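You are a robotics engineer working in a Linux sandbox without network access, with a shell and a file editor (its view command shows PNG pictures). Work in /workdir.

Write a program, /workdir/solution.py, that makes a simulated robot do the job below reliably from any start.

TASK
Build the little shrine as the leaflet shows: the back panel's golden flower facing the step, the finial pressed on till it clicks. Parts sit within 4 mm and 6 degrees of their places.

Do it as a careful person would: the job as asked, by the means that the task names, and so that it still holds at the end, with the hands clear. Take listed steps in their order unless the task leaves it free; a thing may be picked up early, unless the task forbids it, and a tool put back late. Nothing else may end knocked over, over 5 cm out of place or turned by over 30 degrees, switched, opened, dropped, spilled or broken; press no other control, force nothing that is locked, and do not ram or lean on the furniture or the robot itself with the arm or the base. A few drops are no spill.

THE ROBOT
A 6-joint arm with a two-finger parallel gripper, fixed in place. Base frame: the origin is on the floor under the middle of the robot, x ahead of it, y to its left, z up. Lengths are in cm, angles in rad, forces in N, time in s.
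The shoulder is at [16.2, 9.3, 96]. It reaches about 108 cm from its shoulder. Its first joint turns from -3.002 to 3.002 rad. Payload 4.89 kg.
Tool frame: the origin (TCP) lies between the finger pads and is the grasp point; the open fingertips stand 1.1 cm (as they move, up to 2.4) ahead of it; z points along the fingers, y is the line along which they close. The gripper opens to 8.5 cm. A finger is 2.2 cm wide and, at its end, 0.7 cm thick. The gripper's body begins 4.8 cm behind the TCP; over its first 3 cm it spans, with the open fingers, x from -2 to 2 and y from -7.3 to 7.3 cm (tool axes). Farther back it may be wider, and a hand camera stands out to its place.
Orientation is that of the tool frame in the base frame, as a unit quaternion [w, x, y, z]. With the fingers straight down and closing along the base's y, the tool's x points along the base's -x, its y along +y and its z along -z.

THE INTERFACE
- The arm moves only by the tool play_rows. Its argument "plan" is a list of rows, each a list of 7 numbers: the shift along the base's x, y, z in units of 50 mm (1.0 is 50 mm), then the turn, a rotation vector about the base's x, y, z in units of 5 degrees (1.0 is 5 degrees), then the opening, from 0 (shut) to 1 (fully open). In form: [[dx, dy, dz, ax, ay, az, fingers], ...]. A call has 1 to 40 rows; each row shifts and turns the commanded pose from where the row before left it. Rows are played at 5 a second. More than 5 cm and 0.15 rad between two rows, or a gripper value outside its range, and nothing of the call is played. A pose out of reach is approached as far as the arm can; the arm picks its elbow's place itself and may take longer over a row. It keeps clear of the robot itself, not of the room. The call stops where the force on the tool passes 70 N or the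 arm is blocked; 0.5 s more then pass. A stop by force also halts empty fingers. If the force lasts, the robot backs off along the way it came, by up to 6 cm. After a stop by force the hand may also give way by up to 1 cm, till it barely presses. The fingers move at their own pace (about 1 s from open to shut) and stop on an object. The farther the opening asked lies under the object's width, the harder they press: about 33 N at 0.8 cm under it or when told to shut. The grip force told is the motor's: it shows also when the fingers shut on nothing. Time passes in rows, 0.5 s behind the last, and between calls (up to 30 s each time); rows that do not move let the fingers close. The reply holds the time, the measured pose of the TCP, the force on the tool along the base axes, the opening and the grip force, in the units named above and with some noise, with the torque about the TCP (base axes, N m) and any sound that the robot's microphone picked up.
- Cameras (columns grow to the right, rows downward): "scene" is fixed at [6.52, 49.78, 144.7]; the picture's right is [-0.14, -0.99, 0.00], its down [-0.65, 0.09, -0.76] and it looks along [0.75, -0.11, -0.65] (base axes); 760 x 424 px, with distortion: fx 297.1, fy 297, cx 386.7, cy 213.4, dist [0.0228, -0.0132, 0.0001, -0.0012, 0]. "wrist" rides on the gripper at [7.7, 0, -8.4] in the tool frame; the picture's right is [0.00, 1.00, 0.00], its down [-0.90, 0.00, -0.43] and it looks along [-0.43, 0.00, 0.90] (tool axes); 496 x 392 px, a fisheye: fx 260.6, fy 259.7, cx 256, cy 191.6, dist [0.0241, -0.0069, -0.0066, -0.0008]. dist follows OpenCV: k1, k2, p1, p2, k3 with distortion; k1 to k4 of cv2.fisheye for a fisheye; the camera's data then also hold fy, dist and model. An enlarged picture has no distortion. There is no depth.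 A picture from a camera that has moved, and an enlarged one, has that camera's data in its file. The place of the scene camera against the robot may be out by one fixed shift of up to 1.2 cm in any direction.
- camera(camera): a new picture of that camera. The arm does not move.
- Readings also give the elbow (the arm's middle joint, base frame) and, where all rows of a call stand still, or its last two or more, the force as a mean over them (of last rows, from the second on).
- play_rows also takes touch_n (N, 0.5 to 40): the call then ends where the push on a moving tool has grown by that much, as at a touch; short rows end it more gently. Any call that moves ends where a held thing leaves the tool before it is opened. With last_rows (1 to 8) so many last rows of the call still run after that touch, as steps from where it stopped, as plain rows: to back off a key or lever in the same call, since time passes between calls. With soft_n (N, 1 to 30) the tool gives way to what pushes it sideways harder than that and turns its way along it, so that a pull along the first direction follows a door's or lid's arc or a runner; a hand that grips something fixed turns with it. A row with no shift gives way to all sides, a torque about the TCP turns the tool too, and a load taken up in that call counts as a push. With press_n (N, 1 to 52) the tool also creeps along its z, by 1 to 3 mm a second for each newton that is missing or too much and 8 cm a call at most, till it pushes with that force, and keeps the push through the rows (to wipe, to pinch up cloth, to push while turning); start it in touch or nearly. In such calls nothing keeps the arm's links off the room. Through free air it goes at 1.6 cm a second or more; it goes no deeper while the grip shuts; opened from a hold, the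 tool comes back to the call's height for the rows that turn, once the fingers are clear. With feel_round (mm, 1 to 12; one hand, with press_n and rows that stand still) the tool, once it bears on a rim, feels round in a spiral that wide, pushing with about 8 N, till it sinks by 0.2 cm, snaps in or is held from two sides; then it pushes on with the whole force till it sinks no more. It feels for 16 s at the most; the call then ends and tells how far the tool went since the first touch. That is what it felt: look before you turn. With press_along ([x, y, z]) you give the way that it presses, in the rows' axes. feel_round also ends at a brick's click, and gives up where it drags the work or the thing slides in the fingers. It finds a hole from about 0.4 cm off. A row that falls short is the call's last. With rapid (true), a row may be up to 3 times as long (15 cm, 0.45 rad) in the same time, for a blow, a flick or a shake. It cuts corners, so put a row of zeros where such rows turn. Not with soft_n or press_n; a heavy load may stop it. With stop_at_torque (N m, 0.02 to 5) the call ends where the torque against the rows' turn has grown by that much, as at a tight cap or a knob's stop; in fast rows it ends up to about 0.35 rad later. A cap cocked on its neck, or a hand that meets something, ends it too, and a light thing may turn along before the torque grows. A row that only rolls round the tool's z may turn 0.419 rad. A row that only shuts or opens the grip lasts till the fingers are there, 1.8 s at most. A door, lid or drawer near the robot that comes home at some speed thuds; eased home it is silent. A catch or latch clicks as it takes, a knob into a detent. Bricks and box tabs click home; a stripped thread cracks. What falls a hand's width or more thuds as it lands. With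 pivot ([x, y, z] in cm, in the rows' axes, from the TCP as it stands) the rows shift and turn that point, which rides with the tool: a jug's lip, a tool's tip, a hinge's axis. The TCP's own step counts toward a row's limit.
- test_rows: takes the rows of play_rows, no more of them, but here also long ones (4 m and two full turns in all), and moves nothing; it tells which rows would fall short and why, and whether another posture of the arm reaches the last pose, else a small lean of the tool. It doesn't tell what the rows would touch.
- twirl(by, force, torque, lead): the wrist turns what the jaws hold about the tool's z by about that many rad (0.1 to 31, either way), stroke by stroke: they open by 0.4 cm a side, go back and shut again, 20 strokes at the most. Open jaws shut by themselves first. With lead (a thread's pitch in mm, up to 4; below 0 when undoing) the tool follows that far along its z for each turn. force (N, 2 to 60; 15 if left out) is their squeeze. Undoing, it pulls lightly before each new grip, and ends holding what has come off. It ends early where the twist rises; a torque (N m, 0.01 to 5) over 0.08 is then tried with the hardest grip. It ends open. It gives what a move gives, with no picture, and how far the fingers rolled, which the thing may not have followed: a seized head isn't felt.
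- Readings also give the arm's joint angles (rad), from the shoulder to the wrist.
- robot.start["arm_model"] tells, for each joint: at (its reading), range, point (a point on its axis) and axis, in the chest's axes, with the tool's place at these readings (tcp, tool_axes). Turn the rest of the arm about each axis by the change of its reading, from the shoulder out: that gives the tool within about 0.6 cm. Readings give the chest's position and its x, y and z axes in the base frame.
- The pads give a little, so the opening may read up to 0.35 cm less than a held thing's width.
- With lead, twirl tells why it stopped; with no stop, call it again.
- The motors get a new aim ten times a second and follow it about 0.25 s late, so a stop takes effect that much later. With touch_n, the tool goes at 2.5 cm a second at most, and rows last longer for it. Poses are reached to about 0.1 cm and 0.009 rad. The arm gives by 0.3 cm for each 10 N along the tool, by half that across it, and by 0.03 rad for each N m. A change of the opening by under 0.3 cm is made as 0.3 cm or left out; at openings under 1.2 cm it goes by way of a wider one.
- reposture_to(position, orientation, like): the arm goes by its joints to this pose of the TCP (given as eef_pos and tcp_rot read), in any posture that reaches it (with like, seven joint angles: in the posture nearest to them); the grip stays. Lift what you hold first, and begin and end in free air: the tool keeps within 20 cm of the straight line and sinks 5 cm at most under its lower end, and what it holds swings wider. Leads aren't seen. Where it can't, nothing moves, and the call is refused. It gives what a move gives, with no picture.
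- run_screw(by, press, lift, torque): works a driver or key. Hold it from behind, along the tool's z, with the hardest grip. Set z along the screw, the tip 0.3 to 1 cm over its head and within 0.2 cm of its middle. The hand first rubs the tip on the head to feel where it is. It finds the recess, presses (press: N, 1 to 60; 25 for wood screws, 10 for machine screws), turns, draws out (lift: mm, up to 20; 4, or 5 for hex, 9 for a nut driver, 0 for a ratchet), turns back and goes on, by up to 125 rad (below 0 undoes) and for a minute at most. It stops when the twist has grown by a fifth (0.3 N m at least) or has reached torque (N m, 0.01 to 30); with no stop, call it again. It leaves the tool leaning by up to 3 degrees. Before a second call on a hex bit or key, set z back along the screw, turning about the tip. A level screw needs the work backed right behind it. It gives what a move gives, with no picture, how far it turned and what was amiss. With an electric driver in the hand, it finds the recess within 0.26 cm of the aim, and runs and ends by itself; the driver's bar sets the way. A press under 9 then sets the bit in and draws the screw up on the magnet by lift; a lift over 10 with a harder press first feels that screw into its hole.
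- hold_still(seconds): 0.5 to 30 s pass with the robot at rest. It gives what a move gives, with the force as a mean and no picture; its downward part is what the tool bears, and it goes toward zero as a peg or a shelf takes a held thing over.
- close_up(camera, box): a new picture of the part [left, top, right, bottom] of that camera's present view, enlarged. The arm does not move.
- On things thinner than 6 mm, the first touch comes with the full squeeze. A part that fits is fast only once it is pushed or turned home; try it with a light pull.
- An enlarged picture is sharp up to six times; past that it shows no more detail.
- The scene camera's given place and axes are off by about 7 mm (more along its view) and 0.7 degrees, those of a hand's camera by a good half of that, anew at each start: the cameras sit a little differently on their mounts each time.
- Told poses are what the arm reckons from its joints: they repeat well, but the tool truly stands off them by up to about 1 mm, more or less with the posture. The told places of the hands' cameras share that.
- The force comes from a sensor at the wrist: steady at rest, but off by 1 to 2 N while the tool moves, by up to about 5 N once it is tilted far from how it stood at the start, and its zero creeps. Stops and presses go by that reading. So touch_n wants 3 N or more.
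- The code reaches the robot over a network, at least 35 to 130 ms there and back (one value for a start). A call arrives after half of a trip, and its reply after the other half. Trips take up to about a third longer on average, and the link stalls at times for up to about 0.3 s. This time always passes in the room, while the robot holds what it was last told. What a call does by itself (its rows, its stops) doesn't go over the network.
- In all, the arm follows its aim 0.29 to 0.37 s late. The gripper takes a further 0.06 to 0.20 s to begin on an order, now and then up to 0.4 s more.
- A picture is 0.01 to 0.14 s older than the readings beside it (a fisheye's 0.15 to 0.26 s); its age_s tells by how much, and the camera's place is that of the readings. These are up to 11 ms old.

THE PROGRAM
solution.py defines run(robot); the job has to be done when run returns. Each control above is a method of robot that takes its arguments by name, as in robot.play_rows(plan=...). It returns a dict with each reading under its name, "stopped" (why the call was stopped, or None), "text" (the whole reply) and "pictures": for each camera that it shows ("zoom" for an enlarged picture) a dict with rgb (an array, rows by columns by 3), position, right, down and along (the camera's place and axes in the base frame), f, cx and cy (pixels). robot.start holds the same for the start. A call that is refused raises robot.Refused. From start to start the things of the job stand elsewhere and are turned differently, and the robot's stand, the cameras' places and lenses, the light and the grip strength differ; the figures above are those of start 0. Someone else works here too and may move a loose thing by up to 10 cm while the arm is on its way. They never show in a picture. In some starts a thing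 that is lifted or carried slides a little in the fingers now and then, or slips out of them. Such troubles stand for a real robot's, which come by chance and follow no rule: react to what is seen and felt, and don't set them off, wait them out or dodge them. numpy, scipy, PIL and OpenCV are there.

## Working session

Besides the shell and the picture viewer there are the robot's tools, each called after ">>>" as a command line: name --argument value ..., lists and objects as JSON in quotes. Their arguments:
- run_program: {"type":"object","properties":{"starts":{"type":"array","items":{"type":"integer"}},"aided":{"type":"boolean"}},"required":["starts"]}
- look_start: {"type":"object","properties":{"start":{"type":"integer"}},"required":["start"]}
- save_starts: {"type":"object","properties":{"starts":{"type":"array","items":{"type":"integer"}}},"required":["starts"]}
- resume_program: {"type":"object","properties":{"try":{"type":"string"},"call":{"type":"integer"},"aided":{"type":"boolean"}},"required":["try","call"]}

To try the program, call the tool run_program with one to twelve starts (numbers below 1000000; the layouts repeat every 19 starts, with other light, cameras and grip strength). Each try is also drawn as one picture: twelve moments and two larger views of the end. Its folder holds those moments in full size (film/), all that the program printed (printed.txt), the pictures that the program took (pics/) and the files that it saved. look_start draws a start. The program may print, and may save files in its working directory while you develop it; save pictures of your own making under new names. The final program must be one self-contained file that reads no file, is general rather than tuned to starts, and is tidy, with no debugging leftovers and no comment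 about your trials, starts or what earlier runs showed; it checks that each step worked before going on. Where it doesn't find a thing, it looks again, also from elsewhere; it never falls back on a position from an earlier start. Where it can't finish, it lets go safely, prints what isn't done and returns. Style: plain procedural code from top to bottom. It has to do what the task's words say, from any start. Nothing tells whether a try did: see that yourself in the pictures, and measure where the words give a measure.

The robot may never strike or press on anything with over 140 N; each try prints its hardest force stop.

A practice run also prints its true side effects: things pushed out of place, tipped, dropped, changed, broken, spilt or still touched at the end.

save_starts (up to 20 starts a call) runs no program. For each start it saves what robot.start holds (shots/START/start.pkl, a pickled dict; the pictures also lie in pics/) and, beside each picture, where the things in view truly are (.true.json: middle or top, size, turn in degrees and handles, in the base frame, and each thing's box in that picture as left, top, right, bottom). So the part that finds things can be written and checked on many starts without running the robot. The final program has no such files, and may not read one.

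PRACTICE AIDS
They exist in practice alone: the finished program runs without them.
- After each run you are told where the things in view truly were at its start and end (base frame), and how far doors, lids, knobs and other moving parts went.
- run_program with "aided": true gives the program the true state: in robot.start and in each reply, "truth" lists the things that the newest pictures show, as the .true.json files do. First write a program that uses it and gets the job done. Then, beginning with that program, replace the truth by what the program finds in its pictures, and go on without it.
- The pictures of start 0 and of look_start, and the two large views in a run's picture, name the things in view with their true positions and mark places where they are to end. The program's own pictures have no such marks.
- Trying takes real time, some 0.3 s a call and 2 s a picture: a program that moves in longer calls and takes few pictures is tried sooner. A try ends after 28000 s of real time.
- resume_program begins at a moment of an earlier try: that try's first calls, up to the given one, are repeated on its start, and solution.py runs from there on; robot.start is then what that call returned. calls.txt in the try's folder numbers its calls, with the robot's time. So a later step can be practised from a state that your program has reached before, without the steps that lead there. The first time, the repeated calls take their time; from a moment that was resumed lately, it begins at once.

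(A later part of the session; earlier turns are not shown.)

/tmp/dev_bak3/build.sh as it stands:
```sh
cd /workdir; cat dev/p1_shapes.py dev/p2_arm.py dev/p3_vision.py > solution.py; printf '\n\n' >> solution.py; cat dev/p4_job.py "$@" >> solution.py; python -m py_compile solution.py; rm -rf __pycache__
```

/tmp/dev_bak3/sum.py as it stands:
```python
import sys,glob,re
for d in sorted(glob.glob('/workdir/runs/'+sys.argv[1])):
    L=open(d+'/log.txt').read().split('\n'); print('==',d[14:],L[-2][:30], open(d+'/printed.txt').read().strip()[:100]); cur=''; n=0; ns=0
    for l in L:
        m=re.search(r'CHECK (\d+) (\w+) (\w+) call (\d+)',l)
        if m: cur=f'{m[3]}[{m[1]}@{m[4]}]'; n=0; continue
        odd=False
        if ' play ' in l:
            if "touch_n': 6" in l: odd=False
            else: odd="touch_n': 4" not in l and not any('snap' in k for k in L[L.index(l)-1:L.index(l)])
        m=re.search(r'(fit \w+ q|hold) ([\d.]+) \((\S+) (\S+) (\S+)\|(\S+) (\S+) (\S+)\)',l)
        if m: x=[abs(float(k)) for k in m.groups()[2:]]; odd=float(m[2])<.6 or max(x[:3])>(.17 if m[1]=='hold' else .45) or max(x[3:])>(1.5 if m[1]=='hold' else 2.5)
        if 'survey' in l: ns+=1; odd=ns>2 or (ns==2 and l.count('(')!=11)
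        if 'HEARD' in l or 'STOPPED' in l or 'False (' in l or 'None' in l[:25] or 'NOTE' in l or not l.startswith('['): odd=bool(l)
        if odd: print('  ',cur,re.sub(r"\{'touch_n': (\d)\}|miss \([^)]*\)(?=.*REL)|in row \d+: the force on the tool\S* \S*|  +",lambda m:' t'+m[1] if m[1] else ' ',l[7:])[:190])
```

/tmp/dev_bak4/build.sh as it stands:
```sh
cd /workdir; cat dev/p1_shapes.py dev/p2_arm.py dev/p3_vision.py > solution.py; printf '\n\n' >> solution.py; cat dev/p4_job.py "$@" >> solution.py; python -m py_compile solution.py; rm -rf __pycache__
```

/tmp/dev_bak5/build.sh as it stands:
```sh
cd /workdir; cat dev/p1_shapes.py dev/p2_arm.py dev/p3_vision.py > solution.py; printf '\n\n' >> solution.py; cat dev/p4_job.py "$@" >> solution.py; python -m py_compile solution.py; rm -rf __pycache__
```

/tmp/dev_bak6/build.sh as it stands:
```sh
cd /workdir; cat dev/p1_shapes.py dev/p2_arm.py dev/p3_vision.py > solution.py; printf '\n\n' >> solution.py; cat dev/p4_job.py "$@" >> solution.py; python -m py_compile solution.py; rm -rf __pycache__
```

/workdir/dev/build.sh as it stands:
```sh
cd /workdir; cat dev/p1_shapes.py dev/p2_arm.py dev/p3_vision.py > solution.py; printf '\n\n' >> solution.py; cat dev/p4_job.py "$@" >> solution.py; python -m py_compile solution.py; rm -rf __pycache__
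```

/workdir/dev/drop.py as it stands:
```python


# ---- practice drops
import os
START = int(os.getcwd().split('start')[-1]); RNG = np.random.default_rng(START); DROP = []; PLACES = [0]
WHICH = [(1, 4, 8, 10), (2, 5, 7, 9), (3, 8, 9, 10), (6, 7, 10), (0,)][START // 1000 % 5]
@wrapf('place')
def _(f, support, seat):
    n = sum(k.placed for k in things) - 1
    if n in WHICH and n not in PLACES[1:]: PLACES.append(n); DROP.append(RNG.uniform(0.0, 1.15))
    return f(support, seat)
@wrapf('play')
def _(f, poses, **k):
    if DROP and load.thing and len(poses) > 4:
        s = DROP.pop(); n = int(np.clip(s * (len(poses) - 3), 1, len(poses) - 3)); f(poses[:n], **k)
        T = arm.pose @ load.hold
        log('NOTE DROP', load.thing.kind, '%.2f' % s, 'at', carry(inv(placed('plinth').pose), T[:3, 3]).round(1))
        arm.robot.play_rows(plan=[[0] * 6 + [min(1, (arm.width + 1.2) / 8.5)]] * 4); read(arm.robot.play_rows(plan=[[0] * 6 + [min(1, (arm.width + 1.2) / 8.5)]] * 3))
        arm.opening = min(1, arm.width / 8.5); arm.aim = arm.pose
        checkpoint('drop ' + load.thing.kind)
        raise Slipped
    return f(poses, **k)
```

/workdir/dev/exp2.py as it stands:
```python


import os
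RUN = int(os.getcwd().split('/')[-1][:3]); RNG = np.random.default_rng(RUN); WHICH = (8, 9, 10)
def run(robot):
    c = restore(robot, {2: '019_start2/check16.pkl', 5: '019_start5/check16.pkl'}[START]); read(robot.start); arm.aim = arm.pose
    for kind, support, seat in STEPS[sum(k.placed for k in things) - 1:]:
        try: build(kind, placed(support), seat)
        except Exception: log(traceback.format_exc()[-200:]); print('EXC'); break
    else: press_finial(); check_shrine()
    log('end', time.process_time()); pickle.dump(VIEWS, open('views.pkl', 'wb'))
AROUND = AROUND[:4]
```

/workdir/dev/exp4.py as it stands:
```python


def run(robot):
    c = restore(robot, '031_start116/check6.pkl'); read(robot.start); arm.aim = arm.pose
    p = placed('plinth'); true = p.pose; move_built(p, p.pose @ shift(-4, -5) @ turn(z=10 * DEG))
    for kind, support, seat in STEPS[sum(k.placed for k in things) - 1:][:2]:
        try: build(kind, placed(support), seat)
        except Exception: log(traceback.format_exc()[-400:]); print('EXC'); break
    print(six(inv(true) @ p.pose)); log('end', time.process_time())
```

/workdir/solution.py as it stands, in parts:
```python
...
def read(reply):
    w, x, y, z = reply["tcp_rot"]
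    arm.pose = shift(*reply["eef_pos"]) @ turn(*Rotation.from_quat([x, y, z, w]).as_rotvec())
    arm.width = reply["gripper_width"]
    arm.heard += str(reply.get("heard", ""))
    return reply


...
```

>>> resume_program --try "031_start116" --call 99 --aided true

```text
start 116: the program ran to its end; ended at 244 s after 40 calls; force stops 0; side effects: none; picture: runs/032_start116/film.png
truly, at the start (base frame, cm): shrine plinth middle [76.9, 10.9, 75.5], turned -44.0 degrees; shrine pillar middle [54.4, 33.8, 80.9], turned -48.0 degrees; shrine pillar middle [57.4, 30.5, 80.9], turned -48.0 degrees; shrine pillar middle [60.4, 27.2, 80.9], turned -48.0 degrees; shrine pillar middle [63.5, 23.8, 80.9], turned -48.0 degrees; green side rail middle [49.9, 26.0, 76.9], turned 42.0 degrees; green side rail middle [55.3, 20.1, 76.9], turned 42.0 degrees; painted back panel middle [64.8, 34.2, 79.4], turned -48.0 degrees; shrine roof middle [100.7, -4.0, 76.6], turned -43.0 degrees; square tower tier middle [87.3, -9.4, 75.9], turned -43.0 degrees; ribbed tower dome middle [92.2, -13.9, 76.2], turned -43.0 degrees; small tower finial middle [96.6, -18.0, 76.3], turned -43.0 degrees; shrine pillar tray middle [57.8, 27.8, 74.9], turned -48.0 degrees
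truly, at the end (base frame, cm): shrine plinth middle [76.9, 10.9, 75.5], turned -44.0 degrees; shrine pillar middle [86.3, 10.3, 82.1], turned -58.0 degrees; shrine pillar middle [75.9, 20.3, 82.1], turned -48.0 degrees; shrine pillar middle [60.4, 27.2, 80.9], turned -48.0 degrees; shrine pillar middle [63.5, 23.8, 80.9], turned -48.0 degrees; green side rail middle [82.7, 6.5, 78.0], turned 46.0 degrees; green side rail middle [72.3, 16.5, 78.0], turned 46.0 degrees; painted back panel middle [81.1, 15.3, 80.5], turned -44.0 degrees; shrine roof middle [100.7, -4.0, 76.6], turned -43.0 degrees; square tower tier middle [87.3, -9.4, 75.9], turned -43.0 degrees; ribbed tower dome middle [92.2, -13.9, 76.2], turned -43.0 degrees; small tower finial middle [96.6, -18.0, 76.3], turned -43.0 degrees; shrine pillar tray middle [57.8, 27.8, 74.9], turned -48.0 degrees; little shrine leaflet middle [97.8, 32.2, 87.3], turned -43.0 degrees; shrine roof tray middle [97.4, -7.5, 74.6], turned -43.0 degrees
(0.04 0.06 -0.00|-0.0 -0.0 0.1)
```

```bash
cd /workdir; sed -i 's/^AROUND = AROUND\[:4\]/AROUND = AROUND[:6]/' dev/exp2.py; sh dev/build.sh dev/debug.py dev/drop.py dev/exp2.py
```

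```text
(no output)
```

>>> resume_program --try "019_start2" --call 170 --aided true

```text
start 2: the program ran to its end; ended at 727 s after 163 calls; force stops 0; side effects: none; picture: runs/033_start2/film.png
truly, at the start (base frame, cm): shrine plinth middle [76.9, 10.9, 75.5], turned -44.0 degrees; shrine pillar middle [54.4, 33.8, 80.9], turned -48.0 degrees; shrine pillar middle [57.4, 30.5, 80.9], turned -48.0 degrees; shrine pillar middle [60.4, 27.2, 80.9], turned -48.0 degrees; shrine pillar middle [63.5, 23.8, 80.9], turned -48.0 degrees; green side rail middle [49.9, 26.0, 76.9], turned 42.0 degrees; green side rail middle [55.3, 20.1, 76.9], turned 42.0 degrees; painted back panel middle [64.8, 34.2, 79.4], turned -48.0 degrees; shrine roof middle [100.7, -4.0, 76.6], turned -43.0 degrees; square tower tier middle [87.3, -9.4, 75.9], turned -43.0 degrees; ribbed tower dome middle [92.2, -13.9, 76.2], turned -43.0 degrees; small tower finial middle [96.6, -18.0, 76.3], turned -43.0 degrees; shrine pillar tray middle [57.8, 27.8, 74.9], turned -48.0 degrees
truly, at the end (base frame, cm): shrine plinth middle [76.9, 10.9, 75.5], turned -44.0 degrees; shrine pillar middle [86.3, 10.3, 82.0], turned -47.0 degrees; shrine pillar middle [75.9, 20.3, 82.0], turned -48.0 degrees; shrine pillar middle [79.1, 2.8, 82.1], turned -48.0 degrees; shrine pillar middle [68.7, 12.8, 82.0], turned -48.0 degrees; green side rail middle [72.4, 16.5, 78.0], turned 46.0 degrees; shrine roof middle [77.5, 11.6, 88.6], turned -44.0 degrees; square tower tier middle [77.5, 11.6, 91.2], turned -44.0 degrees; ribbed tower dome middle [77.5, 11.6, 93.4], turned -99.0 degrees; small tower finial middle [77.5, 11.6, 96.1], turned -74.0 degrees; shrine roof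 tray middle [97.4, -7.5, 74.6], turned -43.0 degrees; little shrine leaflet middle [97.8, 32.2, 87.3], turned -43.0 degrees
```

>>> resume_program --try "019_start5" --call 177 --aided true

```text
start 5: the program ran to its end; ended at 629 s after 135 calls; force stops 0; side effects: none; picture: runs/034_start5/film.png
truly, at the start (base frame, cm): shrine plinth middle [82.3, 16.6, 75.5], turned -52.0 degrees; shrine pillar middle [58.9, 37.3, 80.9], turned -45.0 degrees; shrine pillar middle [62.0, 34.1, 80.9], turned -45.0 degrees; shrine pillar middle [65.2, 30.9, 80.9], turned -45.0 degrees; shrine pillar middle [68.4, 27.8, 80.9], turned -45.0 degrees; green side rail middle [54.8, 29.3, 76.9], turned 45.0 degrees; green side rail middle [60.5, 23.7, 76.9], turned 45.0 degrees; painted back panel middle [69.3, 38.2, 79.4], turned -45.0 degrees; shrine roof middle [103.3, -3.5, 76.6], turned -54.0 degrees; square tower tier middle [89.1, -6.1, 75.9], turned -54.0 degrees; ribbed tower dome middle [93.0, -11.5, 76.2], turned -54.0 degrees; small tower finial middle [96.5, -16.4, 76.3], turned -54.0 degrees; shrine pillar tray middle [62.6, 31.5, 74.9], turned -45.0 degrees
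truly, at the end (base frame, cm): shrine plinth middle [82.3, 16.6, 75.5], turned -52.0 degrees; shrine pillar middle [91.6, 14.6, 82.0], turned -45.0 degrees; shrine pillar middle [82.7, 26.0, 82.1], turned -45.0 degrees; shrine pillar middle [83.3, 8.2, 82.1], turned -45.0 degrees; shrine pillar middle [74.5, 19.6, 82.1], turned -45.0 degrees; green side rail middle [87.4, 11.4, 78.0], turned 38.0 degrees; green side rail middle [78.6, 22.8, 78.0], turned 38.0 degrees; painted back panel middle [87.1, 20.3, 80.5], turned -52.0 degrees; shrine roof middle [83.1, 17.0, 88.6], turned -52.0 degrees; square tower tier middle [83.1, 17.0, 91.2], turned -52.0 degrees; ribbed tower dome middle [83.1, 16.9, 93.4], turned -59.0 degrees; small tower finial middle [83.1, 16.9, 96.1], turned -18.0 degrees; shrine roof tray middle [99.4, -6.3, 74.6], turned -54.0 degrees; little shrine leaflet middle [104.2, 33.8, 87.3], turned -32.0 degrees
```

```bash
cd /workdir && python dev/sum.py '03[34]*' 12 | cut -c1-140 | head -70
```

```text
== 033_start2 [726.2] end 83.029152539 
   tier[1@178]  DROP tier 0.51 at [21.4 -8.4 11. ]
   tier[2@181]  #2 fallen tier q 0.74 at [21.4 -8.4 -1. ] lean 0 bottom 74.50 true-est [-0.06 -0.06 -0.07] tilt 0 8s
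   tier[2@181]  plan tier yaw -133 tilt 45u -> yaw -134 tilt 45u NOTE
   dome[5@213]  DROP dome 0.65 at [15.3 -7. 10.7]
   dome[6@216]  #11 fallen dome None 15s
   dome[6@216]  #13 fallen dome None 15s
   dome[6@216]  #15 fallen dome q 0.69 at [11.6 -2.9 -1.6] lean 134 bottom 74.00 true-est [-0.04 -0.05 -0.11] tilt 135 8s
   dome[6@216]  plan dome None NOTE
   dome[6@216]  rescue w 4.1 yaw 148 tilt 20d -> yaw -44 tilt 20d lean 134
   dome[6@216]  #16 fit dome q 0.69 (0.02 -0.09 0.02|-3.2 -0.1 3.0)
   dome[6@216]  put_down (64.86 0.03 76.58|141.0 -56.3 60.2)
   dome[6@216]  #17 hold 0.87 (0.04 -0.02 0.25|0.1 -2.2 -0.0) 4.05 true-est [-0.16 0.02 0.1 ] tilt 135/136
   dome[6@216]  #19 fallen dome q 0.72 at [ -0.1 -17.2 -1.6] lean 134 bottom 74.00 true-est [-0.06 0.01 -0.12] tilt 135 8s
   dome[6@216]  plan dome None NOTE
   dome[6@216]  rescue w 4.1 yaw -29 tilt 58u -> yaw -44 tilt 41d lean 35
   dome[6@216]  put_down (65.04 -0.14 75.11|41.4 -16.5 131.2)
   finial[9@294]  DROP finial 1.04 at [ 2.5 -3.8 18.6]
   finial[10@297]  #31 fallen finial q 0.56 at [ 2.4 -3.8 12.7] lean 1 bottom 87.91 true-est [-0. -0.01 -0.02] tilt 0 12s
   finial[10@297]  plan finial yaw -104 tilt 46u -> yaw -134 tilt 45u NOTE
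   finial[11@310]  HEARD snap 17 call 326
== 034_start5 [627.9] end 45.143999105 
   tier[1@183]  DROP tier 0.00 at [21.9 -9.4 3.5]
   tier[2@186]  #2 fallen tier q 0.74 at [21.9 -9.6 -1. ] lean 1 bottom 74.50 true-est [ 0.06 -0.01 -0.08] tilt 0 8s
   tier[2@186]  plan tier yaw -145 tilt 46u -> yaw -142 tilt 45u NOTE
   dome[5@218]  DROP dome 1.00 at [ 2.5 -6. 16.6]
   dome[6@221]  #11 fallen dome q 0.60 at [ 2.4 -6.1 12. ] lean 0 bottom 87.32 true-est [ 0.03 0.05 -0.03] tilt 0 18s
   dome[6@221]  plan dome yaw -142 tilt 45u -> yaw -142 tilt 45u NOTE
   finial[9@255]  DROP finial 0.28 at [27.1 -8.5 5.1]
   finial[10@258]  #19 fallen finial q 0.69 at [27.1 -4.3 -1.5] lean 91 bottom 74.50 true-est [ 0.05 -0.01 -0.06] tilt 90 5s
   finial[10@258]  plan finial None NOTE
   finial[10@258]  rescue w 1.9 yaw -127 tilt 0d -> yaw 38 tilt 0d lean 91
   finial[10@258]  put_down (71.09 7.69 74.99|30.2 -87.4 29.6)
   finial[10@258]  #23 fallen finial q 0.60 at [ -0. -17.1 -2.1] lean 89 bottom 74.00 true-est [ 0.05 -0.03 -0.05] tilt 90 5s
   finial[10@258]  plan finial yaw 39 tilt 39d -> yaw -142 tilt 50u NOTE
   finial[11@290]  HEARD snap 17 call 305
```

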